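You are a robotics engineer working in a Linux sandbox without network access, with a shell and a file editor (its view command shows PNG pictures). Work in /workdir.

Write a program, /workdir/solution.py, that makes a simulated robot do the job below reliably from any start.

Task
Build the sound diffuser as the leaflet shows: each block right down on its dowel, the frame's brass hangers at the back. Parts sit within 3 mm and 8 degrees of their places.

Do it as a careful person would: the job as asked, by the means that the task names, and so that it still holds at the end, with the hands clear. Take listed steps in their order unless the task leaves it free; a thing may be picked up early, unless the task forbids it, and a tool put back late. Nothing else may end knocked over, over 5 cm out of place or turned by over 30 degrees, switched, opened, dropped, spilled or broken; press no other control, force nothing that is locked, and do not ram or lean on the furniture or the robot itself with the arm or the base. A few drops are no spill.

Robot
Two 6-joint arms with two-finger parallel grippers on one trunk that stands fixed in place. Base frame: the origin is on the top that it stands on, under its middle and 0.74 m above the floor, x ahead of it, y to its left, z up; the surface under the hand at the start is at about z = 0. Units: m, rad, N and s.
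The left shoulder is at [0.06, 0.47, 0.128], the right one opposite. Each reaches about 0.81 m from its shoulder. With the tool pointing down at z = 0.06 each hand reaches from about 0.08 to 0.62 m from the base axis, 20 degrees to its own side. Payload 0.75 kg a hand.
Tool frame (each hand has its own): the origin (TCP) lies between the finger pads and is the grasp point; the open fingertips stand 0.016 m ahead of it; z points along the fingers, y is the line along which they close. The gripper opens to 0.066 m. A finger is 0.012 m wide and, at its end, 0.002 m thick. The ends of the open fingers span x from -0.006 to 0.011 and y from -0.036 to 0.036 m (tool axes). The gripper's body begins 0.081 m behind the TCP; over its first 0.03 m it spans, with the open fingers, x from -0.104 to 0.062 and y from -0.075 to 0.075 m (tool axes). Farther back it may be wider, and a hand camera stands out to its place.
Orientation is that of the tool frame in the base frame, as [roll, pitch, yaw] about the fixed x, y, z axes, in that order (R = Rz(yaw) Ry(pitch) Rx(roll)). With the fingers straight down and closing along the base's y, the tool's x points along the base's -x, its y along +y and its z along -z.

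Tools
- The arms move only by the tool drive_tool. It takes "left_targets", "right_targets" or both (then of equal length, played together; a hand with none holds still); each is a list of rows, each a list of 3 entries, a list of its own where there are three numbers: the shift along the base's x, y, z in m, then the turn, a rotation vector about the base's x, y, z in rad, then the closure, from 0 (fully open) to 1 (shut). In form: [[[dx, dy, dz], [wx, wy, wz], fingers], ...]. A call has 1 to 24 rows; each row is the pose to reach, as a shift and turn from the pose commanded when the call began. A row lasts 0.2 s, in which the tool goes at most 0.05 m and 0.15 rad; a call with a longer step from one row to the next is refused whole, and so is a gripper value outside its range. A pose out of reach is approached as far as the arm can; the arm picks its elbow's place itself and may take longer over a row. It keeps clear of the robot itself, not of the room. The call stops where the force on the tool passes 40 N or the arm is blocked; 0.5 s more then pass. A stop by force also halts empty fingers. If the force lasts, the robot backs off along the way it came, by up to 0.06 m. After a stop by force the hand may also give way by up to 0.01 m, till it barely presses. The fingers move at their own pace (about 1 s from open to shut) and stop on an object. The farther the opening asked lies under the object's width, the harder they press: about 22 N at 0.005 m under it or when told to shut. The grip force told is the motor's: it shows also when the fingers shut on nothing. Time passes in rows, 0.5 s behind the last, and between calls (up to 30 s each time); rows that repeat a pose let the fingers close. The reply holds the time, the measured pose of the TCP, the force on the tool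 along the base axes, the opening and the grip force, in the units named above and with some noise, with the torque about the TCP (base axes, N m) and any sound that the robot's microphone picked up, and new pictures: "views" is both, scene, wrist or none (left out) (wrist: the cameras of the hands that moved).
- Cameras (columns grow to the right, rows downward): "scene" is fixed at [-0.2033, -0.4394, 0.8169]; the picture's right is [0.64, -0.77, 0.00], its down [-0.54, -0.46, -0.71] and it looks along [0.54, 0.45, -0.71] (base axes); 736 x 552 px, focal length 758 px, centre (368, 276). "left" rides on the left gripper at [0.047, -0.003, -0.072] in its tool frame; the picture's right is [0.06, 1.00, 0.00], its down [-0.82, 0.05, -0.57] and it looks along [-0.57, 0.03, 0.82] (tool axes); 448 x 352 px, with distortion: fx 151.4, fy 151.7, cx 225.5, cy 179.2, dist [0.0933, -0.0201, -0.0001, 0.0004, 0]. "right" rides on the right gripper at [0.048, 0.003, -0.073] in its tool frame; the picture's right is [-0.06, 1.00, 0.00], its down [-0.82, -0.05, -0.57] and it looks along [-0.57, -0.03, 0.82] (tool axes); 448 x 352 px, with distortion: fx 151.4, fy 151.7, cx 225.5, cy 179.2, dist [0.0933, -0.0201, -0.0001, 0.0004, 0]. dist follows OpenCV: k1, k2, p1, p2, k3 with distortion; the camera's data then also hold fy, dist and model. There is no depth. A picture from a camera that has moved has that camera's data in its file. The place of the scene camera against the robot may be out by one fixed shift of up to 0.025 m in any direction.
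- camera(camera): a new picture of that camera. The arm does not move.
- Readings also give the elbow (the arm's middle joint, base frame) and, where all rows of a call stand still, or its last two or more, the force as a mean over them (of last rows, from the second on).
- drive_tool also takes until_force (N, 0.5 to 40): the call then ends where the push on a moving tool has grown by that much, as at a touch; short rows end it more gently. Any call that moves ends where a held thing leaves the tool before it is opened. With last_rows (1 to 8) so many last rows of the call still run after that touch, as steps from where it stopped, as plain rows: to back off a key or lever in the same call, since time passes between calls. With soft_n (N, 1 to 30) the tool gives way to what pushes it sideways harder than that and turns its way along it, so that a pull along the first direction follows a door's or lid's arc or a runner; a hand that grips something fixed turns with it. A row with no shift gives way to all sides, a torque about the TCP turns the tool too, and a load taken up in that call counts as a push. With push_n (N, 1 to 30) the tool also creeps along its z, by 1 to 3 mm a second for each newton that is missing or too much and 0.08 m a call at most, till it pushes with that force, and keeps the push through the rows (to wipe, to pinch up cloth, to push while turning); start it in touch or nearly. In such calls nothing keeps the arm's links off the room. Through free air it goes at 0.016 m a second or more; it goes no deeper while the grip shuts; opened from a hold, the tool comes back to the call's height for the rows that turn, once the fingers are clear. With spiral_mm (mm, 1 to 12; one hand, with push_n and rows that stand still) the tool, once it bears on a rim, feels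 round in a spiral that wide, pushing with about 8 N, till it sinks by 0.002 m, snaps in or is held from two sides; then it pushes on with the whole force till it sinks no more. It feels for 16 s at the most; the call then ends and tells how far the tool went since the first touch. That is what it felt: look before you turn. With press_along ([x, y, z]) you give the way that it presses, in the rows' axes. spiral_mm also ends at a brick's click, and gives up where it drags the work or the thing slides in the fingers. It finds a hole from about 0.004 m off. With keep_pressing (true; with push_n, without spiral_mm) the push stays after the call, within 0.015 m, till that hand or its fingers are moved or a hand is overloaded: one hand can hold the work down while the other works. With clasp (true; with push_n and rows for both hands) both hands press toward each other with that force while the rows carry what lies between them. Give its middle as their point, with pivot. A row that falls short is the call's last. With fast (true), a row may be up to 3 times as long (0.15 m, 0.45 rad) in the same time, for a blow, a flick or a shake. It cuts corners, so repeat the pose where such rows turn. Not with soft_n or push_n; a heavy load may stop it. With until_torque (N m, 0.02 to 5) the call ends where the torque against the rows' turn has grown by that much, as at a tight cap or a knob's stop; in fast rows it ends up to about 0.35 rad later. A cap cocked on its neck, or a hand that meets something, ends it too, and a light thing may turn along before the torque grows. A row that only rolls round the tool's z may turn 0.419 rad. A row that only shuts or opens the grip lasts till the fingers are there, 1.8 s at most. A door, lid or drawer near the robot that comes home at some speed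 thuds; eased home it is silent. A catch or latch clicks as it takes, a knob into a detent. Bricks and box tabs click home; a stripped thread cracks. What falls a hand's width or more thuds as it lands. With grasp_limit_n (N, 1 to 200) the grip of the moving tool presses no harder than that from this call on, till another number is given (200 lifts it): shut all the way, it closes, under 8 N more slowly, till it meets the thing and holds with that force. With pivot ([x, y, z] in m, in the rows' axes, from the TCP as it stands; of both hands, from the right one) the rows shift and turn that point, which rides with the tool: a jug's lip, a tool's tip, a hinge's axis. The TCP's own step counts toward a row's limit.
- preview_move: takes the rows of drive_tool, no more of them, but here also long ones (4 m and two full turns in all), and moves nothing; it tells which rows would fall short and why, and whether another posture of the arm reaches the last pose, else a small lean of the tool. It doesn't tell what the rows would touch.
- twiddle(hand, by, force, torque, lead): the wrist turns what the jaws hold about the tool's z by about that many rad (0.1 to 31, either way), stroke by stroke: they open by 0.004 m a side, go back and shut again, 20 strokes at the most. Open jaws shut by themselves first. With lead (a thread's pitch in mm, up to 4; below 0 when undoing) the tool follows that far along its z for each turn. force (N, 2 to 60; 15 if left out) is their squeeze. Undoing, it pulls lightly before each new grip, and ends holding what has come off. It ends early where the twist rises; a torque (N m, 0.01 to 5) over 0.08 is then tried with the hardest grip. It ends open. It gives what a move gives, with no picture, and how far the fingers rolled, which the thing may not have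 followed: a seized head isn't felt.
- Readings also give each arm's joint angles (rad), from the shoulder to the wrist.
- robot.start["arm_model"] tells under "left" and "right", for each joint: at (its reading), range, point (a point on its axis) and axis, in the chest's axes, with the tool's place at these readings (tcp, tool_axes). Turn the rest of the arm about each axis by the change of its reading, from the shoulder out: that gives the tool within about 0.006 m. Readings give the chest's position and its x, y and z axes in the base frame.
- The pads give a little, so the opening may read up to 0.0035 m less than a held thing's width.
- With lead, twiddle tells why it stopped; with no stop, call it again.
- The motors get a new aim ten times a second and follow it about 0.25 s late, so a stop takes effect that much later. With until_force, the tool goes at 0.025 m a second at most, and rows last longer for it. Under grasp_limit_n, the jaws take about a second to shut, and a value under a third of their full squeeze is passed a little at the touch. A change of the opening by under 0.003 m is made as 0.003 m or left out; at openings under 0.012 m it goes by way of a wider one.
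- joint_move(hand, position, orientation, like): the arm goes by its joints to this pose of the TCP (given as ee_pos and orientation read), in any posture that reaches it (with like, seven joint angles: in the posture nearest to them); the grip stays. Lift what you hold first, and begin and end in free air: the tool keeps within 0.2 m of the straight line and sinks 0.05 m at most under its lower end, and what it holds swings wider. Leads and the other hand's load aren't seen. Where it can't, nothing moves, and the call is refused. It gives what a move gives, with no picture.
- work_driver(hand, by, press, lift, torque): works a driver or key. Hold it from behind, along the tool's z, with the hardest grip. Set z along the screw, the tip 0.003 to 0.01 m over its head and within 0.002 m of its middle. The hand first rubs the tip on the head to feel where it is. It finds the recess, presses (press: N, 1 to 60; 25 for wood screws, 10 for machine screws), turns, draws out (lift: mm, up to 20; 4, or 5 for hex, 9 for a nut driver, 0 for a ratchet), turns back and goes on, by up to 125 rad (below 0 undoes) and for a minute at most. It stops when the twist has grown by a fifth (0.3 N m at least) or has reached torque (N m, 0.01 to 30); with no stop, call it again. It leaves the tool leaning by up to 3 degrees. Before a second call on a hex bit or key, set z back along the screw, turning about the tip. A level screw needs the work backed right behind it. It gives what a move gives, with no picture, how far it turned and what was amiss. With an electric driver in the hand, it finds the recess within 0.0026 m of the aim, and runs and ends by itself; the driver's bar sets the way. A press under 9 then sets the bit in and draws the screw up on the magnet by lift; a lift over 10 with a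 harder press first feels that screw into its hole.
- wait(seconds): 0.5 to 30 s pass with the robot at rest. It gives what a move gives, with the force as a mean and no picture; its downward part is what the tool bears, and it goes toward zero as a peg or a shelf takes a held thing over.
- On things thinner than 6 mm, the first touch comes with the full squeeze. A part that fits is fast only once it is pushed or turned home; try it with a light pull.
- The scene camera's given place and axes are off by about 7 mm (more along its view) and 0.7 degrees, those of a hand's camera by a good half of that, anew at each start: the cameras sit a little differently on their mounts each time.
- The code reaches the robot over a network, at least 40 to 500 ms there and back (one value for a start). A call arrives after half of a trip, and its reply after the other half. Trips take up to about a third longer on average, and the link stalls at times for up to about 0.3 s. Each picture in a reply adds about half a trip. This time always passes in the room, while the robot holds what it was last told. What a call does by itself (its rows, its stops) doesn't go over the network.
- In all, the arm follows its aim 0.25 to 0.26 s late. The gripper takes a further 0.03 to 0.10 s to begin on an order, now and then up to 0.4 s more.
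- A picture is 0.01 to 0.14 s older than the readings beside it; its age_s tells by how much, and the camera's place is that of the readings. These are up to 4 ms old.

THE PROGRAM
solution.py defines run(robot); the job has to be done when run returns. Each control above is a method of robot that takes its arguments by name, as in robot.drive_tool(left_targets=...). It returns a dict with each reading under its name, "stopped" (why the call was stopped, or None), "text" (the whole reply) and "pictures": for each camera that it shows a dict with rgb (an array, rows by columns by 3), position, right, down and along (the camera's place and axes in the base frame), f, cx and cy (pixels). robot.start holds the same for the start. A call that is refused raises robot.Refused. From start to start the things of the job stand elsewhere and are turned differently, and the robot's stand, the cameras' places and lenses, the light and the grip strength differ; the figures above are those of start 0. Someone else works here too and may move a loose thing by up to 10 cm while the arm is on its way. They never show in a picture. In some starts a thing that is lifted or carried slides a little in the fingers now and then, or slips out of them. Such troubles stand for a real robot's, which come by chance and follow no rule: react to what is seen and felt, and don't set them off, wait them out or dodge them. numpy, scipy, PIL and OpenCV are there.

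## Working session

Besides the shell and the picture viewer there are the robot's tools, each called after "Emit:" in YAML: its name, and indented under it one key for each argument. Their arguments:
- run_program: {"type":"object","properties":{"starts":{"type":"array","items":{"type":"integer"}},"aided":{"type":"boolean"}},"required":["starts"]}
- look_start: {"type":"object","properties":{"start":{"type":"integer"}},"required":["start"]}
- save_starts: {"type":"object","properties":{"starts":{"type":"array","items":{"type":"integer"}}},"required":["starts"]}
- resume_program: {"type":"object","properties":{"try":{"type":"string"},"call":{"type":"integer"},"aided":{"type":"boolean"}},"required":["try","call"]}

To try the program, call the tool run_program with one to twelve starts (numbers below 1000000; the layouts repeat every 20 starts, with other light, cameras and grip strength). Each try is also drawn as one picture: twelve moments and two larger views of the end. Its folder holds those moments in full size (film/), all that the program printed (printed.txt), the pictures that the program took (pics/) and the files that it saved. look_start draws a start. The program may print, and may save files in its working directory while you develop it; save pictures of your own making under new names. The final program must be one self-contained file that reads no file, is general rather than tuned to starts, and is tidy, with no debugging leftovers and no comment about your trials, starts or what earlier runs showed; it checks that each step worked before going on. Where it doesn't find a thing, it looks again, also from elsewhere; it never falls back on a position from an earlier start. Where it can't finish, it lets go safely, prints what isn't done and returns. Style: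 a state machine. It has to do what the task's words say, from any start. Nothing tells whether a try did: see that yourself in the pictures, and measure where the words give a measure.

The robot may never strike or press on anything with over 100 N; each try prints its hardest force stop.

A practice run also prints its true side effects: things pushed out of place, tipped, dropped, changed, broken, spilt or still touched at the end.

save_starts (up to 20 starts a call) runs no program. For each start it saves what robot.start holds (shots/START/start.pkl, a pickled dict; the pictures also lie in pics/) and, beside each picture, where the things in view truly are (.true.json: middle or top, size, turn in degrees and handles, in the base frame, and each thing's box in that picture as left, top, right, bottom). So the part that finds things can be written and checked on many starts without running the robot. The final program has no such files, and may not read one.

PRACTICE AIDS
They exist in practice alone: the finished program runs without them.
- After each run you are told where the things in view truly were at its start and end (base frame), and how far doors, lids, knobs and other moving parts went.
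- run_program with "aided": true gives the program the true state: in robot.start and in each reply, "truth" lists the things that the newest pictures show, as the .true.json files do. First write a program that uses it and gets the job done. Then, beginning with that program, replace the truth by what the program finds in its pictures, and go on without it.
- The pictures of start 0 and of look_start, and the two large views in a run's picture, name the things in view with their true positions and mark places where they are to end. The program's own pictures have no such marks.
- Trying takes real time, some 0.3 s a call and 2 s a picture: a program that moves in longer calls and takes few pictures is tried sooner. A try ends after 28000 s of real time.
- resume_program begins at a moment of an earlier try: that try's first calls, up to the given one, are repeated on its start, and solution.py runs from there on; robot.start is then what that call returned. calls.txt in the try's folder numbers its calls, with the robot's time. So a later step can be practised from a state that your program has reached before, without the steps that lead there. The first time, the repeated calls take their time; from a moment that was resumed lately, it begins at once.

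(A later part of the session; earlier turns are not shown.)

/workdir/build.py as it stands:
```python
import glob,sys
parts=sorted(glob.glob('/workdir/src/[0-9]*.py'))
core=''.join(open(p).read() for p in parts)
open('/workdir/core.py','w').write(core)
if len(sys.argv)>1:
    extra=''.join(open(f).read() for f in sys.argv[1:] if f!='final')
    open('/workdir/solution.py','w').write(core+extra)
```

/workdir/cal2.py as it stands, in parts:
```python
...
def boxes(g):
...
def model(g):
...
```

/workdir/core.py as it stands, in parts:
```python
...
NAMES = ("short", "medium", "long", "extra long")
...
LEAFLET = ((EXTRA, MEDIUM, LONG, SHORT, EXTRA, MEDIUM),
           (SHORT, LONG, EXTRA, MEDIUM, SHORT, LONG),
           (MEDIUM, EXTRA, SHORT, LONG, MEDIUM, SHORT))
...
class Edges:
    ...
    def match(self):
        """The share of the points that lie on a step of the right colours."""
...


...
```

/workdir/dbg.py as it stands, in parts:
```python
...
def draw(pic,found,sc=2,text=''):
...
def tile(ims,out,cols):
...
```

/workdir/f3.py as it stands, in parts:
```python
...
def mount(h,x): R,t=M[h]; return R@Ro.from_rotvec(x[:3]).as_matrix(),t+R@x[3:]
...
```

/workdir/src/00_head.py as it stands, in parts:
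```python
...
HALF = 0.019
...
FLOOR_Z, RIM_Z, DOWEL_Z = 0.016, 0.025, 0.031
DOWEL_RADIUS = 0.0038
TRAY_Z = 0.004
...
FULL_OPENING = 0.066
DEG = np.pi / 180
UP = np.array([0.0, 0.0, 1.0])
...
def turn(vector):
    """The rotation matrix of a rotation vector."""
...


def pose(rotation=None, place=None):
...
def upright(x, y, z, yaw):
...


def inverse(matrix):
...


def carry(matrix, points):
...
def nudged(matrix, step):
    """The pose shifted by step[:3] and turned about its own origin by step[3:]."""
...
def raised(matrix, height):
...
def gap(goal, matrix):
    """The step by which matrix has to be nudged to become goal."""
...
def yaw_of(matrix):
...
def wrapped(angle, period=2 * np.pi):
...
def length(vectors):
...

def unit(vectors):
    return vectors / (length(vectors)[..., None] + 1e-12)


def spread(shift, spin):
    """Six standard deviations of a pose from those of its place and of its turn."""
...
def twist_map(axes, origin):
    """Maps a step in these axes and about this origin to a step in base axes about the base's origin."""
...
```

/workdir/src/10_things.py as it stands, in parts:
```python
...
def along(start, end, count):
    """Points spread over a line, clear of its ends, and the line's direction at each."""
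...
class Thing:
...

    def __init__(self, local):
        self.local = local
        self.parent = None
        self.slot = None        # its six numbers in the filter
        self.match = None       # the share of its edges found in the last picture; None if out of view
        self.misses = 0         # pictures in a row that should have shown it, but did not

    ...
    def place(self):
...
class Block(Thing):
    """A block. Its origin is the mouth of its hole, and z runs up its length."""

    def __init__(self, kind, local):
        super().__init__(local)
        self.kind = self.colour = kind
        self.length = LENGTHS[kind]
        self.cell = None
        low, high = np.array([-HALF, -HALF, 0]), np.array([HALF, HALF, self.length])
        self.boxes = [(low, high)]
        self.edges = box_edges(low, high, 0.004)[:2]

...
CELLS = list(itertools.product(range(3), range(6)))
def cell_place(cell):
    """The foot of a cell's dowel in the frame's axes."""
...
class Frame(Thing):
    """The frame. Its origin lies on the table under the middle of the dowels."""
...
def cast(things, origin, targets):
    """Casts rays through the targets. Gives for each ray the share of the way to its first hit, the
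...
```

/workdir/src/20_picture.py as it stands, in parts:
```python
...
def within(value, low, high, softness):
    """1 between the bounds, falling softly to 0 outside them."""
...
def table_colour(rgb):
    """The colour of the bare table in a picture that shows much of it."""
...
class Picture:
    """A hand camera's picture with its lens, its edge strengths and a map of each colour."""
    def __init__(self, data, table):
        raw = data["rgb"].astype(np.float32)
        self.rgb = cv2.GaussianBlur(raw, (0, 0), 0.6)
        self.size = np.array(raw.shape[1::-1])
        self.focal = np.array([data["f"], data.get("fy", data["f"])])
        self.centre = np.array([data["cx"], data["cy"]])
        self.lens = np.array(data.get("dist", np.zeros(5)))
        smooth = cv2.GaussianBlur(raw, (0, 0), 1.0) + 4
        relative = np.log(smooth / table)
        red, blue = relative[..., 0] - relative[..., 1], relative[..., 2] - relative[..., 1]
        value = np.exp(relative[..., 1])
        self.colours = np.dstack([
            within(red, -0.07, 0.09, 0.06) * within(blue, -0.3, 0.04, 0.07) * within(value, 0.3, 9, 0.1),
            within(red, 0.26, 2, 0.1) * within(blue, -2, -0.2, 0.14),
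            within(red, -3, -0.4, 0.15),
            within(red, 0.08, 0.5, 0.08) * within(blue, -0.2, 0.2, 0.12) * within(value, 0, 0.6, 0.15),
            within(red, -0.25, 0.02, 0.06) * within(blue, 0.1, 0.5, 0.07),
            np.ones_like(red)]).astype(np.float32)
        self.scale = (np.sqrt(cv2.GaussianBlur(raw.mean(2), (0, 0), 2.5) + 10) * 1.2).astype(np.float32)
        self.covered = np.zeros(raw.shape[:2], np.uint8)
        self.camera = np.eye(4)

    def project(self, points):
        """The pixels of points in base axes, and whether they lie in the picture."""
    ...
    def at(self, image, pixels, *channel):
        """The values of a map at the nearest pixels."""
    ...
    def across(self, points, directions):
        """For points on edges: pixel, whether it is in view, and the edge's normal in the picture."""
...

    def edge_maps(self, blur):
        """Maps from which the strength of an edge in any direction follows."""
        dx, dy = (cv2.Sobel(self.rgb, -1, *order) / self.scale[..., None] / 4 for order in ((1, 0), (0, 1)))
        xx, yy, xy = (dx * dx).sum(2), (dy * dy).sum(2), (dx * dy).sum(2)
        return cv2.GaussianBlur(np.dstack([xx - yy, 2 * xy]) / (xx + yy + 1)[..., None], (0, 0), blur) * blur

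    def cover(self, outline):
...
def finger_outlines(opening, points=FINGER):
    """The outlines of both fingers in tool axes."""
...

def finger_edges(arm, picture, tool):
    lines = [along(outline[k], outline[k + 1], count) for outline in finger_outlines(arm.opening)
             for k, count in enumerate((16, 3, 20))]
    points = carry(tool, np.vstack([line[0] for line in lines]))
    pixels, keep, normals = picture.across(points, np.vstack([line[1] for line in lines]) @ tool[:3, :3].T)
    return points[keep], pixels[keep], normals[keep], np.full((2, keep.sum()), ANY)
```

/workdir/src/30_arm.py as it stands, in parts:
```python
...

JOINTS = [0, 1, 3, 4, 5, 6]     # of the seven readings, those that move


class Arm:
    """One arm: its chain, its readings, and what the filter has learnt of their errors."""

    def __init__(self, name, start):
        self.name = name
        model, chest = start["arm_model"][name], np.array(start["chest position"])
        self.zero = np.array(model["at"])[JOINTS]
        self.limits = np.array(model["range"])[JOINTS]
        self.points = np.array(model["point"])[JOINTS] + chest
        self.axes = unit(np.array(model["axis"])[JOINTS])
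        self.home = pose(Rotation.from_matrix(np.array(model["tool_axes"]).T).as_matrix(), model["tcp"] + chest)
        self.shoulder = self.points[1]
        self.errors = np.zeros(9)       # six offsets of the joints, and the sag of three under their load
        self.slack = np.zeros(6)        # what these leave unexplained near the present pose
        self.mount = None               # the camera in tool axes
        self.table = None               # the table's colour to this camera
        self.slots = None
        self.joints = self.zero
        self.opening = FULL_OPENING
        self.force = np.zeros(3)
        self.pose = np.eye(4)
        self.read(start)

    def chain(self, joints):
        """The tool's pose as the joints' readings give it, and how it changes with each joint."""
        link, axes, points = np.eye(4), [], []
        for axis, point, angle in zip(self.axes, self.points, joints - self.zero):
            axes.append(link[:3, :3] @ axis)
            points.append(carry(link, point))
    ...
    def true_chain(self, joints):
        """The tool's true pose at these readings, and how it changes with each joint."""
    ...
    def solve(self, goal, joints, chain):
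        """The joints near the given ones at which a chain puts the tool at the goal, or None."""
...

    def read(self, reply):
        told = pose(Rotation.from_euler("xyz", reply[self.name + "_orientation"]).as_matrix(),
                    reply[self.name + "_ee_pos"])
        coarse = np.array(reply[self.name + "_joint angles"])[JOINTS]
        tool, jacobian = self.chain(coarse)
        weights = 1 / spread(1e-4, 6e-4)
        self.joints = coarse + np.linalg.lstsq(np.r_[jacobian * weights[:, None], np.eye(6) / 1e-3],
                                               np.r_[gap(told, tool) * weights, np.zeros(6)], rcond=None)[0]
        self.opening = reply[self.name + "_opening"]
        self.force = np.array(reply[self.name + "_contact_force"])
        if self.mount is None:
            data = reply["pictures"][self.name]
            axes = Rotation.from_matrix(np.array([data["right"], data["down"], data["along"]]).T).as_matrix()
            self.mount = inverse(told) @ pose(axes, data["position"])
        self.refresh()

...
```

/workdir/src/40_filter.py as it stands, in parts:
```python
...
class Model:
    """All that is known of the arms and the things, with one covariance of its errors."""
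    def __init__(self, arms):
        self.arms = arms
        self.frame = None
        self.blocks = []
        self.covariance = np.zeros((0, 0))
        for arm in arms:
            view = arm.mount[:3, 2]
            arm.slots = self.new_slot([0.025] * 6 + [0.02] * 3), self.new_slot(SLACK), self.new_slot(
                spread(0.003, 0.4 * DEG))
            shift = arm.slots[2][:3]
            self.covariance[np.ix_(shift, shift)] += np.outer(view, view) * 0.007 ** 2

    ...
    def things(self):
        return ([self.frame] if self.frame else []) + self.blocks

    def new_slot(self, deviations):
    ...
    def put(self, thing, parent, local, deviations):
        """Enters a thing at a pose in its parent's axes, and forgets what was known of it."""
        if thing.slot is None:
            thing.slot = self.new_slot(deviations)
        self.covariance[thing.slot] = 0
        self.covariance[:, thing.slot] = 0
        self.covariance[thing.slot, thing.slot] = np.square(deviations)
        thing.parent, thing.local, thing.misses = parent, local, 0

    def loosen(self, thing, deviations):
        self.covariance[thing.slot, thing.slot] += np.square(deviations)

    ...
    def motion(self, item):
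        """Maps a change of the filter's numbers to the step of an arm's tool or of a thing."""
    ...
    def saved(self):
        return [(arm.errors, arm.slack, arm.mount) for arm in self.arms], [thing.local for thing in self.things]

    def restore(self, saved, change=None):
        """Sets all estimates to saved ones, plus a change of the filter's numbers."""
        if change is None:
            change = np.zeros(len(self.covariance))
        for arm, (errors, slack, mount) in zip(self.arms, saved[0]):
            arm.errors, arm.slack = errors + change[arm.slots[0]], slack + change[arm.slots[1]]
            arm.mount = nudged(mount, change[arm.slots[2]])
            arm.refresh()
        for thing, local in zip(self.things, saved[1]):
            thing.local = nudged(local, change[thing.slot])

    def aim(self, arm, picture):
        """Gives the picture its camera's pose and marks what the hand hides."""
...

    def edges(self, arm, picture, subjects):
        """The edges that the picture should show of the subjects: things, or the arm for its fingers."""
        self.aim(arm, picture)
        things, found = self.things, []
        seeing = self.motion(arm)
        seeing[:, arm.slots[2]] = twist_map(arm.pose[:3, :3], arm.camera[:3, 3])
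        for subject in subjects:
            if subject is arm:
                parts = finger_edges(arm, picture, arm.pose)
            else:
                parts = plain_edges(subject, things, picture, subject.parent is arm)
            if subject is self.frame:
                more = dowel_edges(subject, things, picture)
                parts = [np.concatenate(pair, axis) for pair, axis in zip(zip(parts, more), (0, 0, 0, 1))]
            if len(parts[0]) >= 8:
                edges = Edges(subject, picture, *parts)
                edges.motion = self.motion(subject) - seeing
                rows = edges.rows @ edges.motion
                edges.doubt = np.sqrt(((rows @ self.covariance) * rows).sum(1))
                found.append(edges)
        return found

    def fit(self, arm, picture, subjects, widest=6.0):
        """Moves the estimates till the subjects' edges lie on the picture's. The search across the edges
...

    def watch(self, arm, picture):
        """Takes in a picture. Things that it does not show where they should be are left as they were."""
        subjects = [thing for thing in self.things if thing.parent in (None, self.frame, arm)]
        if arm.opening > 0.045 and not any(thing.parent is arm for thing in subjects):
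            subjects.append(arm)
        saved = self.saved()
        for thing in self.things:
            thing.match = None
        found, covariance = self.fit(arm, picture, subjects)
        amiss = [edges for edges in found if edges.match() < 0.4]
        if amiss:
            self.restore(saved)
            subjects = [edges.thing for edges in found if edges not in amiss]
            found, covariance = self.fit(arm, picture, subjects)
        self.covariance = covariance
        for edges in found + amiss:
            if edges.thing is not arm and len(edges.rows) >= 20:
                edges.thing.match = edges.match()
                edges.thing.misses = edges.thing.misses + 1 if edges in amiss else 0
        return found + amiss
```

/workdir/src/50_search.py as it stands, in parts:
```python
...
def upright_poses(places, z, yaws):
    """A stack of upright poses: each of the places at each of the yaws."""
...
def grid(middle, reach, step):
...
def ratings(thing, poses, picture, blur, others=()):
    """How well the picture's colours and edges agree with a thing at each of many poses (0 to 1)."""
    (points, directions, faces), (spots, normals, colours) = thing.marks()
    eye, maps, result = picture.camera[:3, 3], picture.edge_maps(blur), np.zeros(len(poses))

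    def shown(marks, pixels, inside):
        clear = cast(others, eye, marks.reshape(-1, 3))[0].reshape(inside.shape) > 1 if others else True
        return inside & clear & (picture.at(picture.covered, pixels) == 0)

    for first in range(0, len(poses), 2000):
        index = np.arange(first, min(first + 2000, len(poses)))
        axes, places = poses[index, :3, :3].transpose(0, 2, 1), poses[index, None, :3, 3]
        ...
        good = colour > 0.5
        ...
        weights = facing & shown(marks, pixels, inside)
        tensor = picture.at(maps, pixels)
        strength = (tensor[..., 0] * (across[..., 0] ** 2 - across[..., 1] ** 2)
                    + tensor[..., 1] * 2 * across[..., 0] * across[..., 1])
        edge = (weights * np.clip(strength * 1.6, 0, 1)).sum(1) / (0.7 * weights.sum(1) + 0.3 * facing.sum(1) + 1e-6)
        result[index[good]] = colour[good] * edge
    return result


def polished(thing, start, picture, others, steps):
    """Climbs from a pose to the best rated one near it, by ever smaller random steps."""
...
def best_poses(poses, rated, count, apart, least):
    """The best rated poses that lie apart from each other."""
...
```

View /workdir/v/s.png

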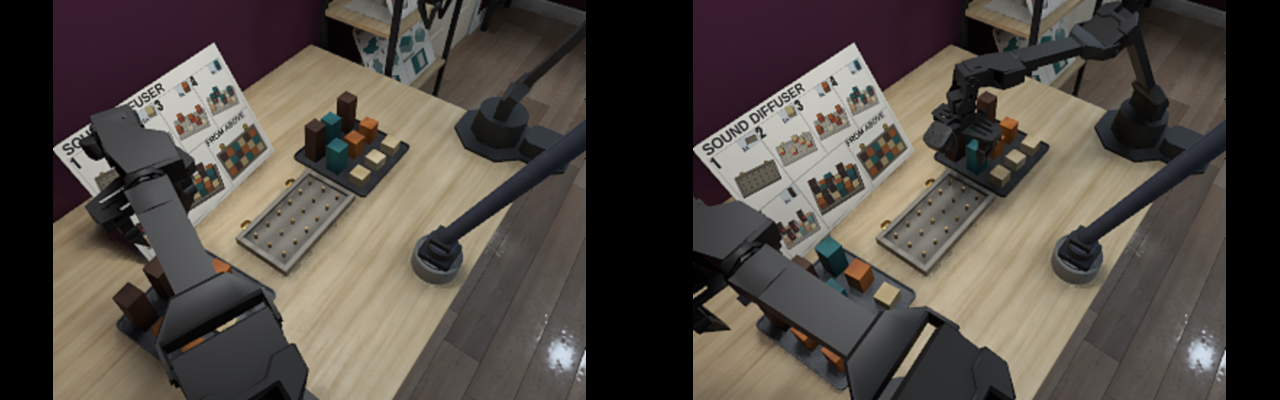

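```bash
cd /workdir; python3 - <<'EOF'
import re
p='src/30_arm.py'; s=open(p).read()
s=s.replace('''JOINTS = [0, 1, 3, 4, 5, 6]     # of the seven readings, those that move
''','''JOINTS = [0, 1, 3, 4, 5, 6]     # of the seven readings, those that move
PLAY = np.array([0.005, 0.008, 0.008, 0.004, 0.004, 0.003])     # how far each trails its command, in rad
DOWN = np.diag([-1.0, 1.0, -1.0])
WRIST = 0.2                     # from the wrist to the TCP
REACH = 0.594                   # from the shoulder to the wrist, short of a straight elbow


def pointing(yaw, lean):
    """The tool pointing down, but leaning so that its camera goes down and outwards."""
    return turn(UP * yaw) @ turn((0, -lean, 0)) @ DOWN
''')
s=s.replace('''        self.pose = np.eye(4)
        self.read(start)
''','''        self.pose = np.eye(4)
        self.read(start)
        self.command = self.chain(self.joints)[0]       # the pose that the robot was last told
        self.closure = 0.0
        self.lag = np.zeros(6)          # command less reading, in the middle of the joints' play
        self.play = PLAY.copy()
        self.heading = np.zeros(6)      # the way that each joint went last
''')
s=s.replace('''    def read(self, reply):
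''','''    def stretch(self, goal):
        """How far the wrist is from the shoulder with the tool at the goal."""
        return length(goal[:3, 3] - WRIST * goal[:3, 2] - self.shoulder)

    def posture(self, goal, joints=None):
        """The readings at which the tool truly is at the goal, elbow up, or None if it can't get there."""
        if self.stretch(goal) > REACH:
            return None
        if joints is None:
            bearings = [np.arctan2(*(tool[:3, 3] - WRIST * tool[:3, 2] - self.shoulder)[1::-1])
                        for tool in (self.home, goal)]
            swing = bearings[1] - bearings[0]
            roll = yaw_of(goal @ pose(self.home[:3, :3].T)) - swing
            joints = np.array([self.zero[0] + swing * np.sign(self.axes[0, 2]), 0.2, 1.4, 0.0, 1.5,
                               wrapped(self.zero[5] + roll * np.sign(self.axes[5, 2]))])
        joints = self.solve(goal, joints, self.true_chain)
        if joints is None or (joints < self.limits[:, 0] + 0.1).any() or (joints > self.limits[:, 1] - 0.1).any():
            return None
        return joints

    def line(self, goal, joints):
        """The postures on a straight way from the given one to the goal, or None."""
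        start, path = self.true_chain(joints)[0], [joints]
        step = gap(goal, start)
        count = int(length(step[:3]) / 0.015 + length(step[3:]) / 0.2) + 1
        for share in np.arange(1, count + 1) / count:
            path.append(self.posture(nudged(start, step * share), path[-1]))
            if path[-1] is None:
                return None
        return np.array(path)

    def commands(self, path, speed):
        """The poses to command row by row along a path of postures. The arm starts and ends gently, and
        each joint is led by as much as it trails."""
        steps = [gap(b, a) for a, b in pairs([self.chain(joints)[0] for joints in path])]
        times = np.r_[0, np.cumsum([max(length(step[:3]), length(step[3:]) * 0.3) for step in steps])] / speed
        count = int(times[-1] + min(2.0, np.sqrt(3 * times[-1]))) + 1
        paces = np.minimum(np.minimum(np.arange(count), np.arange(count)[::-1]) + 1, 3)
        before, poses = path[0], []
        for time in np.cumsum(paces) / paces.sum() * times[-1]:
            joints = np.array([np.interp(time, times, column) for column in path.T])
            moved = abs(joints - before) > 4e-4
            self.heading = np.where(moved, np.sign(joints - before), self.heading)
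            before = np.where(moved, joints, before)
            poses.append(self.chain(joints + self.lag + self.heading * self.play)[0])
        return poses

    def learn_lag(self, goal, turned):
        """After a free move to a posture: what is missing is lag, or play where a joint turned back."""
        missing = goal - self.joints
        change = np.clip(0.2 * missing * self.heading * turned, -0.001, 0.001)
        self.play = np.clip(self.play + change, 0.3 * PLAY, 2 * PLAY)
        self.lag = np.clip(self.lag + missing - change * self.heading, -0.08, 0.08)

    def read(self, reply):
''')
open(p,'w').write(s)

p='src/00_head.py'; s=open(p).read()
s=s.replace('''def unit(vectors):''','''def pairs(items):
    return list(zip(items, items[1:]))


def unit(vectors):''')
open(p,'w').write(s)

p='src/40_filter.py'; s=open(p).read()
s=s.replace('''    def edges(self, arm, picture, subjects):
        """The edges that the picture should show of the subjects: things, or the arm for its fingers."""
        self.aim(arm, picture)
        things, found = self.things, []
        seeing = self.motion(arm)
        seeing[:, arm.slots[2]] = twist_map(arm.pose[:3, :3], arm.camera[:3, 3])
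''','''    def seeing(self, arm):
        """Like motion, for the arm's camera."""
        matrix = self.motion(arm)
        matrix[:, arm.slots[2]] = twist_map(arm.pose[:3, :3], arm.camera[:3, 3])
        return matrix

    def sight(self, arm, thing, seen):
        """Takes in that a search has seen a thing at a pose, as the camera's present place would have it."""
        corners = np.array(list(itertools.product(*zip(*thing.boxes[0]))))
        rays = unit(carry(inverse(arm.camera) @ seen, corners))
        saved, change = self.saved(), np.zeros(len(self.covariance))
        for _ in range(4):
            points = carry(thing.pose, corners)
            offsets = points - arm.camera[:3, 3]
            rows = np.vstack([(np.eye(3) - np.outer(unit(offset), unit(offset))) / length(offset)
                              @ np.c_[np.eye(3), np.cross(np.eye(3), point).T]
                              for offset, point in zip(offsets, points)]) @ (self.motion(thing) - self.seeing(arm))
            gain = np.linalg.solve(rows @ self.covariance @ rows.T + 0.02 ** 2 * np.eye(len(rows)),
                                   rows @ self.covariance).T
            change = gain @ ((rays @ arm.camera[:3, :3].T - unit(offsets)).ravel() + rows @ change)
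            self.restore(saved, change)
        self.covariance = self.covariance - gain @ rows @ self.covariance

    def edges(self, arm, picture, subjects):
        """The edges that the picture should show of the subjects: things, or the arm for its fingers."""
        self.aim(arm, picture)
        things, found, seeing = self.things, [], self.seeing(arm)
''')
open(p,'w').write(s)

p='src/20_picture.py'; s=open(p).read()
s=s.replace('''    def edge_maps(self, blur):
        """Maps from which the strength of an edge in any direction follows."""
        dx, dy = (cv2.Sobel(self.rgb, -1, *order) / self.scale[..., None] / 4 for order in ((1, 0), (0, 1)))
        xx, yy, xy = (dx * dx).sum(2), (dy * dy).sum(2), (dx * dy).sum(2)
        return cv2.GaussianBlur(np.dstack([xx - yy, 2 * xy]) / (xx + yy + 1)[..., None], (0, 0), blur) * blur
''','''    def strength(self, pixels, normals, blur):
        """How much of an edge with the given normal there is near each pixel (0 to 1)."""
        if blur not in self.edge_maps:
            dx, dy = (cv2.Sobel(self.rgb, -1, *order) / self.scale[..., None] / 4 for order in ((1, 0), (0, 1)))
            xx, yy, xy = (dx * dx).sum(2), (dy * dy).sum(2), (dx * dy).sum(2)
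            tensor = np.dstack([xx - yy, 2 * xy]) / (xx + yy + 1)[..., None]
            self.edge_maps[blur] = cv2.GaussianBlur(tensor, (0, 0), blur) * blur
        tensor, x, y = self.at(self.edge_maps[blur], pixels), normals[..., 0], normals[..., 1]
        return np.clip(1.6 * (tensor[..., 0] * (x * x - y * y) + tensor[..., 1] * 2 * x * y), 0, 1)
''')
s=s.replace('''        self.covered = np.zeros(raw.shape[:2], np.uint8)
''','''        self.brass = within(red, -0.02, 0.3, 0.08) * within(blue, -3, -0.45, 0.15)
        self.edge_maps = {}
        self.covered = np.zeros(raw.shape[:2], np.uint8)
''')
s=s.replace('''def finger_edges(arm, picture, tool):
    lines = [along(outline[k], outline[k + 1], count) for outline in finger_outlines(arm.opening)
             for k, count in enumerate((16, 3, 20))]
    points = carry(tool, np.vstack([line[0] for line in lines]))
    pixels, keep, normals = picture.across(points, np.vstack([line[1] for line in lines]) @ tool[:3, :3].T)
''','''def finger_lines(arm):
    """Points on the outlines of an arm's fingers, and the outline's direction at each, in base axes."""
    lines = [along(outline[k], outline[k + 1], count) for outline in finger_outlines(arm.opening)
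             for k, count in enumerate((16, 3, 20))]
    points, directions = (np.vstack(part) for part in zip(*lines))
    return carry(arm.pose, points), directions @ arm.pose[:3, :3].T


def finger_edges(arm, picture):
    points, directions = finger_lines(arm)
    pixels, keep, normals = picture.across(points, directions)
''')
open(p,'w').write(s)
p='src/40_filter.py'; s=open(p).read()
s=s.replace('finger_edges(arm, picture, arm.pose)','finger_edges(arm, picture)')
open(p,'w').write(s)

p='src/50_search.py'; s=open(p).read()
s=s.replace('''    eye, maps, result = picture.camera[:3, 3], picture.edge_maps(blur), np.zeros(len(poses))''','''    eye, result = picture.camera[:3, 3], np.zeros(len(poses))''')
s=s.replace('''        tensor = picture.at(maps, pixels)
        strength = (tensor[..., 0] * (across[..., 0] ** 2 - across[..., 1] ** 2)
                    + tensor[..., 1] * 2 * across[..., 0] * across[..., 1])
        edge = (weights * np.clip(strength * 1.6, 0, 1)).sum(1) / (0.7 * weights.sum(1) + 0.3 * facing.sum(1) + 1e-6)
''','''        edge = (weights * picture.strength(pixels, across, blur)).sum(1) / (
            0.7 * weights.sum(1) + 0.3 * facing.sum(1) + 1e-6)
''')
s+='''

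def find_fingers(model, arm, picture):
    """Finds where the camera sits on the hand from the outline of the open fingers."""
    picture.camera = arm.camera
    points, directions = finger_lines(arm)
    sideways, deep = np.arange(-0.009, 0.0091, 0.001), np.arange(-0.021, 0.0211, 0.0015)
    shifts = np.array(list(itertools.product(sideways, sideways, deep))) @ arm.mount[:3, :3].T
    pixels, _, normals = picture.across(points - (shifts @ arm.pose[:3, :3].T)[:, None], directions)
    arm.mount = nudged(arm.mount, np.r_[shifts[picture.strength(pixels, normals, 1.8).mean(1).argmax()], 0, 0, 0])
    model.covariance = model.fit(arm, picture, [arm], 1.5)[1]


def frame_sightings(frame, picture, middle, reach, yaws, others):
    """The poses near the given place at which the picture may show the frame, the best first."""
    poses = upright_poses(grid(middle, reach, 0.006), 0, yaws)
    starts = best_poses(poses, ratings(frame, poses, picture, 2.5, others), 5, 0.02, 0.05)
    found = [polished(frame, start, picture, others, spread((0.004, 0.004, 0.009), 0.04)) for start in starts]
    return [seen for seen, rating in sorted(found, key=lambda item: -item[1]) if rating > 0.25]


def hanger_votes(frame, picture):
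    """How much brass the picture shows behind the frame's +y side and behind its -y side."""
    patch = np.array(list(itertools.product(np.arange(0.055, 0.095, 0.002), np.arange(0.074, 0.1, 0.002), [0.003])))
    votes = []
    for side in (1, -1):
        pixels, inside = picture.project(carry(frame.pose, np.r_[patch * (1, side, 1), patch * (-1, side, 1)]))
        votes.append((picture.at(picture.brass, pixels) * inside).mean())
    return np.array(votes)


def overlapping(block, at, others):
    """Whether a block at this pose would stand in another thing."""
    points = carry(at, np.array([(x, y, block.length * z) for x in (-0.014, 0, 0.014) for y in (-0.014, 0, 0.014)
                                 for z in (0.2, 0.5, 0.8)]))
    return any(distance(points, other.pose, other.boxes) < 0 for other in others)


def standing_sightings(kind, picture, middle, reach, others):
    """The poses near the given place at which the picture may show an upright block, with ratings."""
    block, places = Block(kind, None), grid(middle, reach, 0.005)
    tops = np.c_[places, np.full(len(places), TRAY_Z + block.length)]
    pixels, keep = picture.project(tops)
    keep &= (picture.at(picture.colours, pixels, kind) > 0.5) & (picture.at(picture.covered, pixels) == 0)
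    keep &= cast(others, picture.camera[:3, 3], tops)[0] > 1
    poses = upright_poses(places[keep], TRAY_Z, np.arange(6) * 15 * DEG)
    starts = best_poses(poses, ratings(block, poses, picture, 1.8, others), 8, 0.02, 0.2)
    steps = spread((0.003, 0.003, 0.002), (0, 0, 0.1))
    return [(*polished(block, start, picture, others, steps), kind) for start in starts]
'''
open(p,'w').write(s)

p='src/10_things.py'; s=open(p).read()
s+='''

def distance(points, at, boxes):
    """The least distance of the points from boxes that are given in the axes of a pose; below 0 inside."""
    low, high = np.transpose(boxes, (1, 0, 2))
    beyond = abs(carry(inverse(at), points)[:, None] - (low + high) / 2) - (high - low) / 2
    return (length(np.maximum(beyond, 0)) + np.minimum(beyond.max(-1), 0)).min()
'''
open(p,'w').write(s)
EOF
cat > src/60_room.py <<'EOF'


# ---------------------------------------------------------------- planning

PAD = np.array([0.003, 0.0, 0.008])     # the middle of the pads' touch on a block, in tool axes
WIDE, LOOSE = 0.055, 0.045              # the openings to take a block and to let it go
HOVER = 0.022                           # the room under a block or the fingertips before they go down


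def lattice(*ranges):
    return np.array(list(itertools.product(*(np.linspace(*each) for each in ranges))))


def hand_points(opening):
    """Points on the outside of a hand in tool axes: the wedges of the fingers, the body and the camera."""
    fingers = [lattice((-0.006 - 0.37 * back, 0.011 + 0.2 * back, 3),
                       (opening / 2, opening / 2 + 0.003 + 0.42 * back, 2), (0.0175 - back, 0.0175 - back, 1))
               for back in (0, 0.005, 0.01, 0.016, 0.023, 0.03, 0.04, 0.052, 0.066, 0.08, 0.095)]
    body = lattice((-0.104, 0.062, 9), (-0.075, 0.075, 8), (-0.111, -0.081, 2))
    camera = carry(pose(turn((0, -35 * DEG, 0)), (0.047, 0, -0.072)),
                   lattice((-0.023, 0.023, 4), (-0.023, 0.023, 4), (-0.025, 0.003, 2)))
    return np.vstack(fingers + [np.vstack(fingers) * (1, -1, 1), body, camera])


def block_points(block, held):
    """Points on a held block in tool axes."""
    return carry(held, lattice((-HALF, HALF, 4), (-HALF, HALF, 4), (0, block.length, 5)))


def grip(block, lean, depth):
    """A block's pose in tool axes when the hand leans so and the fingertips are that far below its top."""
    axes = pointing(0, lean)
    tip = min(axes[2] @ ((x, 0, 0.0175) - PAD) for x in (-0.002, 0.01))
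    return inverse(pose(axes, UP * (block.length - depth - tip) - axes @ PAD))


def quarter_turns(at):
    """The four poses in which a block fills the same place."""
    return [at @ upright(0, 0, 0, k * np.pi / 2) for k in range(4)]


def box(half_x, half_y, bottom, top):
    return np.array([-half_x, -half_y, bottom]), np.array([half_x, half_y, top])


class Room:
    """The obstacles as they stand now, apart from the things left out."""

    def __init__(self, model, fixtures, *left_out):
        self.parts = [(thing.pose, thing.boxes) for thing in model.things if thing not in left_out
                      and not isinstance(thing.parent, Arm)] + fixtures
        if model.frame and model.frame not in left_out:
            low, high = box(DOWEL_RADIUS, DOWEL_RADIUS, 0, DOWEL_Z - FLOOR_Z)
            self.parts.append((model.frame.pose, [(cell_place(cell) + low, cell_place(cell) + high) for cell in CELLS]))
        self.radii = np.array([length(np.array(boxes)).max() for _, boxes in self.parts])
        self.places = np.array([at[:3, 3] for at, _ in self.parts])

    def clearance(self, points, tools):
        """The least room (up to 0.04 m) round points in tool axes with the tool at each of the poses."""
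        least = 0.04
        for tool in tools:
            moved = carry(tool, points)
            least = min(least, moved[:, 2].min())
            for number in np.flatnonzero(length(self.places - tool[:3, 3]) < self.radii + 0.2):
                near = length(moved - self.places[number]) < self.radii[number] + max(least, 0)
                if near.any():
                    least = min(least, distance(moved[near], *self.parts[number]))
        return least

    def headroom(self, points, tool, margin):
        """How far the tool has to rise for the points to be above all that lies near them."""
        for rise in np.arange(0, 0.2, 0.005):
            if self.clearance(points, [raised(tool, rise)]) >= margin:
                return rise
        return 0.2

    def route(self, arm, goal, points, margin=0.02):
        """Paths of postures from the arm's pose to the goal: straight up, across, and straight down."""
        end, best = arm.posture(goal), (-1.0, None)
        if end is None:
            return None
        rises = (0, 0.02, 0.04, 0.06, 0.085, 0.11, 0.14)
        ups, downs = ([arm.line(raised(tool, rise), joints) for rise in rises]
                      for tool, joints in ((arm.pose, arm.joints), (goal, end)))
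        ups, downs = ([path for path in paths if path is not None] or [joints[None]]
                      for paths, joints in ((ups, arm.joints), (downs, end)))
        for up, down in sorted(itertools.product(ups, downs), key=lambda both: len(both[0]) + len(both[1])):
            for tuck in (0, 0.25):
                shares = np.linspace(0, 1, int(abs(down[-1] - up[-1]).max() / 0.06) + 3)[:, None]
                swing = up[-1] + shares * (down[-1] - up[-1]) + np.sin(shares * np.pi) * tuck * np.array(
                    [0, -1, 0.3, 0, 0.7, 0])
                room = self.clearance(points, [arm.true_chain(joints)[0] for joints in swing])
                if room > best[0]:
                    best = room, [path for path in (up, swing, down[::-1]) if abs(path[-1] - path[0]).max() > 1e-3]
                if room >= margin:
                    return best[1]
        return best[1] if best[0] > 0.004 else None


class Transfer:
    """A way for one arm to take a block and to put it somewhere else."""

    def __init__(self, arm, held, take, put, cost):
        self.arm, self.held, self.cost = arm, held, cost
        self.take, self.put = take, put     # the quarter turns of the block's two poses that it uses


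def access(arm, room, block, at, held, opening):
    """The cheapest quarter turn in which the arm gets down to a block's pose, and its cost."""
    best, hand = (None, np.inf), hand_points(opening)
    for quarter, turned in enumerate(quarter_turns(at)):
        tool = turned @ inverse(held)
        if tool[2, 2] > -0.4 or arm.stretch(tool) > REACH:
            continue
        clear = room.clearance(hand, [raised(tool, rise) for rise in (0, 0.02, 0.05)])
        if clear < 0.0035:
            continue
        top = raised(tool, max(0.04, room.headroom(block_points(block, held), tool, HOVER)))
        joints = arm.posture(top)
        if joints is None or arm.line(tool, joints) is None:
            continue
        cost = (max(0, 0.012 - clear) * 300 + max(0, arm.stretch(top) - 0.54) * 40
                + abs(joints[3]) * 0.5 + abs(joints[5]) * 0.3)
        best = min(best, (quarter, cost), key=lambda item: item[1])
    return best


def plan_transfer(arm, room, block, start, goal, leans):
    """The cheapest way for the arm to take the block from one pose to another, or None."""
    best = None
    options = [(abs(lean - 15) * 0.05 + (0.027 - depth) * 150, lean * DEG, depth)
               for lean in leans for depth in (0.027, 0.0195, 0.016) if depth < block.length - 0.009]
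    for cost, lean, depth in sorted(options):
        held = grip(block, lean, depth)
        if best and cost >= best.cost:
            break
        put, more = access(arm, room, block, goal, held, LOOSE)
        if cost + more < (best.cost if best else np.inf):
            take, most = access(arm, room, block, start, held, WIDE)
            if cost + more + most < (best.cost if best else np.inf):
                best = Transfer(arm, held, take, put, cost + more + most)
    return best
EOF
cat > src/70_body.py <<'EOF'


# ---------------------------------------------------------------- driving

class Setback(Exception):
    """A step did not work out."""


class Body:
    """The robot as the job uses it. It moves by true poses and keeps the model up to date."""

    def __init__(self, robot):
        self.robot = robot
        self.arms = [Arm(name, robot.start) for name in ("left", "right")]
        self.model = Model(self.arms)
        self.picture = None
        self.stopped = None
        self.fixtures = [(pose(), [box(0.05, 0.05, 0, 0.12), box(0.03, 0.03, 0, 0.4)])] + [
            (upright(*arm.shoulder[:2], 0, 0), [box(0.1, 0.1, 0, 0.02), box(0.055, 0.055, 0, 0.17)])
            for arm in self.arms]

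    def room(self, *left_out):
        return Room(self.model, self.fixtures, *left_out)

    def held_by(self, arm):
        return next((block for block in self.model.blocks if block.parent is arm), None)

    def take_in(self, arm, reply):
        self.model.read(reply)
        self.stopped = reply.get("stopped")
        data = reply.get("pictures", {}).get(arm.name)
        if data:
            first = arm.table is None
            if first:
                arm.table = table_colour(data["rgb"])
            self.picture = Picture(data, arm.table)
            if first:
                find_fingers(self.model, arm, self.picture)
            self.model.aim(arm, self.picture)

    def send(self, arm, commands, look=False, **options):
        """Drives through commanded poses. Gives whether it got to their end without a stop."""
        rows = [arm.command]
        for command in commands:
            step = gap(command, rows[-1])
            parts = int(max(length(step[:3]) / 0.048, length(step[3:]) / 0.145)) + 1
            rows += [nudged(rows[-1], step * (k + 1) / parts) for k in range(parts)]
        for first in range(1, len(rows), 24):
            steps = [gap(row, arm.command) for row in rows[first:first + 24]]
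            targets = [[step[:3].tolist(), step[3:].tolist(), arm.closure] for step in steps]
            views = {"views": "wrist"} if look and first + 24 >= len(rows) else {}
            self.take_in(arm, self.robot.drive_tool(**{arm.name + "_targets": targets}, **views, **options))
            arm.command = nudged(arm.command, steps[-1])
            if self.stopped:
                arm.command, arm.heading = arm.chain(arm.joints + arm.lag)[0], np.zeros(6)
                return False
        return True

    def follow(self, arm, paths, speed=0.04, look=False, free=True, **options):
        """Drives along paths of postures. A free move is one that should touch nothing."""
        heading, start = arm.heading, arm.joints
        commands = [command for path in paths for command in arm.commands(path, speed)] or [arm.command]
        if not self.send(arm, commands + commands[-1:], look, **options):
            if free:
                raise Setback("the %s arm was stopped: %s" % (arm.name, self.stopped))
        elif free and paths:
            end = paths[-1][-1]
            arm.learn_lag(end, (heading * arm.heading < 0) & (abs(end - start) < 0.03))

    def move(self, arm, goal, speed=0.03, **options):
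        """Moves the tool straight to the goal."""
        path = arm.line(goal, arm.joints)
        if path is None:
            raise Setback("the %s arm does not reach that far" % arm.name)
        self.follow(arm, [path], speed, **options)

    def travel(self, arm, goal, look=False):
        """Moves the tool to the goal over all obstacles."""
        block = self.held_by(arm)
        points = hand_points(max(arm.opening, FULL_OPENING * (1 - arm.closure)))
        if block:
            points = np.vstack([points, block_points(block, block.local)])
        paths = self.room().route(arm, goal, points)
        if paths is None:
            raise Setback("the %s arm finds no way" % arm.name)
        self.follow(arm, paths, look=look)

    def set_opening(self, arm, opening, look=False):
        arm.closure = 1 - opening / FULL_OPENING
        self.send(arm, [arm.command] * 2, look)

    def look(self, arm):
        self.take_in(arm, self.robot.camera(camera=arm.name))

    def lookout(self, arm, x, y, z=0.26, yaw=0.0, lean=0.0):
        """Goes to a pose above the table, or as near to it as the arm reaches, and takes a picture."""
        goal = pose(pointing(yaw, lean), (x, y, z))
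        inwards = unit((arm.shoulder - goal[:3, 3]) * (1, 1, 0))
        while arm.stretch(goal) > REACH - 0.015:
            goal[:3, 3] += inwards * 0.005
        self.travel(arm, goal, look=True)
EOF
```

```text
(no output)
```

```bash
cd /workdir; python3 - <<'EOF'
p='src/40_filter.py'; s=open(p).read()
s=s.replace('''        self.frame = None
        self.blocks = []
        self.covariance = np.zeros((0, 0))
''','''        self.frame = Frame()
        self.blocks = [Block(kind) for row in LEAFLET for kind in row]
        self.covariance = np.zeros((0, 0))
        for thing in [self.frame] + self.blocks:
            thing.slot = self.new_slot(np.zeros(6))
''')
s=s.replace('''        return ([self.frame] if self.frame else []) + self.blocks
''','''        """The things whose place is known."""
        return [thing for thing in [self.frame] + self.blocks if thing.local is not None]

    @property
    def lost(self):
        return [block for block in self.blocks if block.local is None]
''')
s=s.replace('''        if thing.slot is None:
            thing.slot = self.new_slot(deviations)
''','')
s=s.replace('''    def loosen(self''','''    def lose(self, thing):
        self.put(thing, None, None, np.zeros(6))

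    def loosen(self''')
s=s.replace('''        return [(arm.errors, arm.slack, arm.mount) for arm in self.arms], [thing.local for thing in self.things]
''','''        return ([(arm.errors, arm.slack, arm.mount) for arm in self.arms],
                [(thing.parent, thing.local) for thing in [self.frame] + self.blocks], self.covariance.copy())
''')
s=s.replace('''        for thing, local in zip(self.things, saved[1]):
            thing.local = nudged(local, change[thing.slot])
''','''        for thing, (parent, local) in zip([self.frame] + self.blocks, saved[1]):
            thing.parent, thing.local = parent, None if local is None else nudged(local, change[thing.slot])
        self.covariance = saved[2].copy()
''')
s=s.replace('''    def watch(self, arm, picture):''','''    def confirm(self, arm, picture, thing, widest):
        """Fits one thing alone. Gives the share of its edges that the picture shows."""
        found, self.covariance = self.fit(arm, picture, [thing], widest)
        return found[0].match() * min(1, len(found[0].rows) / 20) if found else 0.0

    def watch(self, arm, picture):''')
open(p,'w').write(s)

p='src/10_things.py'; s=open(p).read()
s=s.replace('''    def __init__(self, local):
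        self.local = local
''','''    def __init__(self):
        self.local = None       # None while its place is not known
''')
s=s.replace('''    def __init__(self, kind, local):
        super().__init__(local)
''','''    def __init__(self, kind):
        super().__init__()
''')
s=s.replace('''    def __init__(self, local):
        super().__init__(local)
''','''    def __init__(self):
        super().__init__()
''')
s=s.replace("        self.cell = None\n","")
open(p,'w').write(s)
p='src/50_search.py'; s=open(p).read()
s=s.replace("Block(kind, None)","Block(kind)")
s=s.replace("    model.covariance = model.fit(arm, picture, [arm], 1.5)[1]","    model.confirm(arm, picture, arm, 1.5)")
s+='''

def find_frame(model, arm, picture, reach, yaws):
    """Looks for the frame round where it should be, or ahead of the camera. Gives whether it is found."""
    frame, saved, best = model.frame, model.saved(), (0.6, None)
    new = frame.local is None
    middle = arm.camera[:3, 3] + (0.06, 0, 0) if new else frame.place
    others = [block for block in model.things if block is not frame and block.parent is not frame]
    for seen in frame_sightings(frame, picture, middle, reach, yaws, others)[:3]:
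        if new:
            model.put(frame, None, upright(*seen[:2, 3], 0, yaw_of(seen)), spread((0.1, 0.1, 2e-4), (1e-4, 1e-4, 1)))
        model.sight(arm, frame, seen)
        best = max(best, (model.confirm(arm, picture, frame, 2.5), model.saved()), key=lambda item: item[0])
        model.restore(saved)
        model.aim(arm, picture)
    if best[1]:
        model.restore(best[1])
    return best[1] is not None


def find_standing(model, arm, picture, middle, reach):
    """Looks for the lost blocks as upright ones, the plainest first. Gives the blocks that it found."""
    found = []
    for least in (0.6, 0.45, 0.35):
        model.aim(arm, picture)
        kinds = {block.kind for block in model.lost}
        sightings = [each for kind in kinds for each in standing_sightings(kind, picture, middle, reach, model.things)]
        for seen, rating, kind in sorted(sightings, key=lambda item: -item[1]):
            block = next((block for block in model.lost if block.kind == kind), None)
            if rating < least or block is None or overlapping(block, seen, model.things):
                continue
            saved = model.saved()
            model.put(block, None, upright(*seen[:2, 3], TRAY_Z, yaw_of(seen)),
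                      spread((0.03, 0.03, 0.0015), (0.002, 0.002, 0.1)))
            model.sight(arm, block, seen)
            if model.confirm(arm, picture, block, 2.0) > 0.55:
                found.append(block)
            else:
                model.restore(saved)
    return found
'''
open(p,'w').write(s)
p='src/60_room.py'; s=open(p).read()
s=s.replace("if model.frame and model.frame not in left_out:","if model.frame.local is not None and model.frame not in left_out:")
open(p,'w').write(s)
EOF
cat > t2.py <<'EOF'
import sys,pickle,time
from core import *
from dbg import *
np.set_printoptions(suppress=True,linewidth=170,precision=2)
st,LOG=pickle.load(open(f'runs/{sys.argv[1]}/log.pkl','rb'))
class R: start=st
b=Body(R); m=b.model; arms={a.name:a for a in b.arms}
ims=[]; seen=set()
for i,L in enumerate(LOG):
    arm=arms[L['h']]; t0=time.time(); first=arm.table is None
    if L['tag']=='finger': continue
    b.take_in(arm,L['r'])
    if L['h'] not in L['r'].get('pictures',{}): continue
    pic=b.picture; txt=''
    if m.frame.local is None: txt=find_frame(m,arm,pic,.13,np.arange(-114,-65,4)*DEG)
    elif first: txt=find_frame(m,arm,pic,.05,yaw_of(m.frame.pose)+np.arange(-12,13,4)*DEG)
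    before=arm.camera
    f=m.watch(arm,pic)
    if i in (9,10,22,23): 
        txt=[x.kind for x in find_standing(m,arm,pic,arm.camera[:3,3]+(.06,0,0),.17)]; f=m.watch(arm,pic)
    g=gap(arm.camera,before)
    print(i,L['h'][0],txt,'innov',g[:3]*1e3,g[3:]/DEG,[int(100*e.match()) for e in f],round(time.time()-t0,2),hanger_votes(m.frame,pic))
    ims.append(draw(pic,f,1.15,str(i)))
tf=np.array(st['truth'][0]['centre'])
print((carry(m.frame.pose,np.array([0,.0129,0]))-tf)*1e3,yaw_of(m.frame.pose)/DEG,st['truth'][0]['yaw'])
for bl in m.things[1:]:
    T=[t for t in st['truth'] if t['name']==NAMES[bl.kind]+' block']; d=min((bl.middle-t['centre'] for t in T),key=length); print(bl.kind,(d*1e3).round(),end=' ')
print(len(m.lost))
tile([ims[k] for k in (0,1,8,9,12,13)],'v/a.png',3)
EOF
python3 build.py; for r in 14 1 4; do python3 t2.py 005_start$r | cut -c1-200 | sed -n '1,3p;9,10p;13,14p;21,30p'; done
```

```text
1 l True innov [-1.78 -0.37  0.14] [-0.04  0.24 -0.26] [80, 95] 1.29 [0.12 0.  ]
2 l  innov [ 2.09 -1.26 -0.49] [ 0.23 -0.28  0.8 ] [86, 98] 0.05 [0.36 0.  ]
3 l  innov [-1.14  1.39 -0.8 ] [-0.19 -0.    0.31] [84, 98] 0.05 [0.03 0.  ]
9 l [1, 0, 1, 0, 2, 1, 3, 2, 3, 0] innov [-1.05 -2.21  1.02] [-0.1   0.07 -0.43] [86, 94, 98, 95, 100, 83, 100, 83, 92, 87, 64, 98] 2.99 [0.27 0.  ]
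10 l [] innov [-0.2  -0.06 -0.4 ] [-0.07  0.07 -0.18] [78, 87, 89, 93, 94, 96, 87, 96, 16] 3.31 [0.23 0.  ]
22 r [1, 0, 2, 2, 0, 3, 1, 3] innov [-10.41   1.92  -2.51] [-0.13 -2.18  0.03] [66, 86, 89, 81, 64, 88, 89, 100, 90, 97] 2.17 [0.34 0.  ]
23 r [] innov [ 6.4   3.14 -8.74] [ 0.16 -1.24  1.19] [57, 69, 76, 80, 98, 28, 18, 14] 0.39 [0.23 0.  ]
30 r  innov [ 0.03 -0.72 -0.38] [-0.05 -0.24 -0.07] [96, 96, 96, 99, 99, 91, 99, 99, 99, 94] 0.17 [0.11 0.  ]
[  6.14  -0.12 -16.15] -89.87731154967241 -90.0
3 [ 6.  1. -1.] 1 [ 5.  1. -1.] 2 [ 6.  0. -1.] 0 [ 5. -0. -0.] 3 [ 6.  2. -1.] 1 [ 5.  1. -1.] 0 [ 10. -69.  -0.] 2 [ 5.  1. -1.] 3 [ 8. -2. -1.] 1 [ 5.  0. -1.] 0 [249.  15.  -1.] 2 [ 8. -0. -1.] 1 
1 l True innov [-0.11 -0.03  0.03] [ 0.01  0.02 -0.  ] [84, 96] 1.22 [0.24 0.  ]
2 l  innov [ 0.5   0.11 -0.73] [-0.09 -0.56 -0.1 ] [93, 92] 0.05 [0.47 0.  ]
3 l  innov [ 0.15 -0.24 -1.03] [ 0.33  0.26 -0.57] [90, 98] 0.05 [0.13 0.  ]
9 l [1, 1, 0, 0, 1, 2, 3, 2, 0, 3, 0] innov [ 0.05 -0.55  1.96] [-0.14 -0.04 -0.11] [85, 94, 99, 96, 80, 86, 100, 100, 98, 88, 47, 64, 97] 3.06 [0.38 0.  ]
10 l [0] innov [0.19 0.88 0.46] [-0.07  0.08  0.02] [78, 84, 98, 88, 94, 95, 93, 60, 95, 39] 2.92 [0.26 0.  ]
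22 r [1, 1, 2, 3, 2] innov [ 0.91 -0.95 -1.47] [ 0.23  0.16 -0.01] [92, 98, 93, 80, 92, 99, 94] 1.69 [0.32 0.  ]
23 r [3] innov [ 0.28  0.43 -0.96] [0.22 0.01 0.02] [82, 98, 81, 94, 66, 99, 97, 95] 0.64 [0.24 0.  ]
30 r  innov [-0.5  -0.44  0.12] [-0.05  0.17 -0.08] [92, 91, 93, 97, 94, 95, 97, 99, 88, 95] 0.17 [0.11 0.  ]
[ -4.25  -0.49 -16.09] -88.50521256304006 -88.0
3 [-3.  0. -1.] 1 [-4.  2. -2.] 2 [-4.  0. -1.] 0 [  1. -69.  -1.] 3 [-4.  1. -1.] 1 [-3.  1. -1.] 0 [-4.  1. -1.] 2 [-4.  1. -1.] 3 [-4. -3.  1.] 1 [-5.  0. -1.] 0 [197.  58.  -1.] 2 [-4. -1.  1.] 1 
1 l True innov [-0.44 -0.68 -0.06] [ 0.   -0.05 -0.05] [92, 97] 1.15 [0.25 0.  ]
2 l  innov [0.19 2.36 0.25] [-1.18 -0.17 -2.77] [92, 99] 0.05 [0.36 0.  ]
3 l  innov [-0.76  1.93 -1.06] [0.08 0.01 0.02] [90, 98] 0.05 [0.07 0.  ]
9 l [1, 2, 0, 0, 2, 1, 1, 3, 3, 0, 0, 0] innov [ 0.29 -1.07  2.71] [ 0.03  0.11 -0.15] [90, 97, 100, 98, 100, 84, 94, 99, 100, 99, 80, 63, 57, 98] 2.87 [0.35 0.  ]
10 l [] innov [-0.3  -0.32  0.16] [ 0.03  0.08 -0.02] [86, 91, 98, 99, 87, 100, 96, 46, 100] 1.15 [0.28 0.  ]
22 r [1, 3, 2, 2, 1] innov [ 1.38 -1.2  -1.16] [ 0.23  0.32 -0.02] [90, 97, 90, 90, 94, 61, 94] 1.83 [0.25 0.  ]
23 r [3] innov [ 4.91  0.17 -2.96] [ 0.26 -0.06  0.62] [74, 87, 89, 91, 76, 83, 93, 95] 0.48 [0.22 0.  ]
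30 r  innov [ 0.27 -0.89 -0.01] [-0.03  0.07 -0.08] [87, 81, 92, 95, 89, 87, 96, 98, 87, 94] 0.17 [0.1 0. ]
[  5.22  -2.58 -16.02] -89.63508132629946 -89.0
3 [ 8. -1.  0.] 1 [ 8. -0. -1.] 2 [ 7. -2. -0.] 0 [ 6. -0. -1.] 3 [ 8. -1. -0.] 1 [ 7. -2. -0.] 0 [ 13. -70.  -0.] 2 [ 8. -1. -0.] 3 [ 4. -4. -0.] 1 [ 8.  1. -1.] 0 [208.  61.  -1.] 2 [ 4. -2.  0.] 1 
```

```bash
cd /workdir; cat > lf.py <<'EOF'
import pickle,cv2,numpy as np,json,glob
np.set_printoptions(suppress=True,precision=3,linewidth=170)
ims=[]
for s in range(20):
    st=pickle.load(open(f'shots/{s}/start.pkl','rb')); d=st['pictures']['scene']; im=cv2.blur(d['rgb'].astype(float),(3,3))+4
    from core import table_colour
    t=table_colour(d['rgb']); rel=np.log(im/t); blue=rel[...,2]-rel[...,1]
    m=((blue>.1)&(rel[...,1]>-.12)).astype(np.uint8); m=cv2.morphologyEx(m,cv2.MORPH_CLOSE,np.ones((7,7)))
    n,l,S,_=cv2.connectedComponentsWithStats(m); k=1+S[1:,4].argmax(); h=cv2.convexHull(np.argwhere(l==k)[:,::-1].astype(np.int32))
    q=cv2.approxPolyDP(h,12,True)[:,0]
    R=np.array([d['right'],d['down'],d['along']]).T; p=np.array(d['position'])
    r=np.c_[(q-[d['cx'],d['cy']])/d['f'],np.ones(len(q))]@R.T; P=p-r*(p[2]/r[:,2])[:,None]
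    o=np.argsort(-r[:,2]/np.linalg.norm(r,axis=1))
    out=''
    if len(q)==4:
        i=np.argsort(P[:,0]); b=P[i[:2]]; b=b[np.argsort(b[:,1])]; e=(b[1]-b[0]); w=np.linalg.norm(e); e/=w; nrm=np.array([e[1],-e[0],0])
        tops=[]
        for j in i[2:]:
            for c in b:
                u=((c-p)@e)/(r[j]@e); X=p+u*r[j]
                if .15<X[2]<.4: tops.append([(X-c)@nrm,X[2]])
        out=f'{b[:,:2].ravel()} w {w:.3f} tops {np.array(tops).ravel()}'
    T=[t for t in json.load(open(f'shots/{s}/pics/000_scene.true.json'))] if 0 else None
    print(s,len(q),out)
EOF
python3 lf.py
```

```text
0 4 [ 0.549 -0.132  0.544  0.29 ] w 0.421 tops [0.148 0.26  0.152 0.26 ]
1 6 
2 5 
3 5 
4 5 
5 5 
6 4 [ 0.436 -0.103  0.448  0.325] w 0.429 tops [0.155 0.264 0.149 0.261]
7 6 
8 5 
9 4 [ 0.517 -0.106  0.526  0.297] w 0.403 tops [0.15  0.263]
10 5 
11 5 
12 5 
13 4 [ 0.516 -0.109  0.481  0.325] w 0.436 tops [0.153 0.267]
14 4 [ 0.471 -0.087  0.439  0.333] w 0.421 tops [0.149 0.263 0.151 0.261]
15 6 
16 4 [ 0.503 -0.138  0.458  0.291] w 0.431 tops [0.149 0.269 0.145 0.272]
17 4 [ 0.512 -0.19   0.527  0.232] w 0.422 tops [0.111 0.198 0.114 0.207]
18 5 
19 4 [ 0.47  -0.135  0.506  0.285] w 0.422 tops [0.106 0.274 0.167 0.255]
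```

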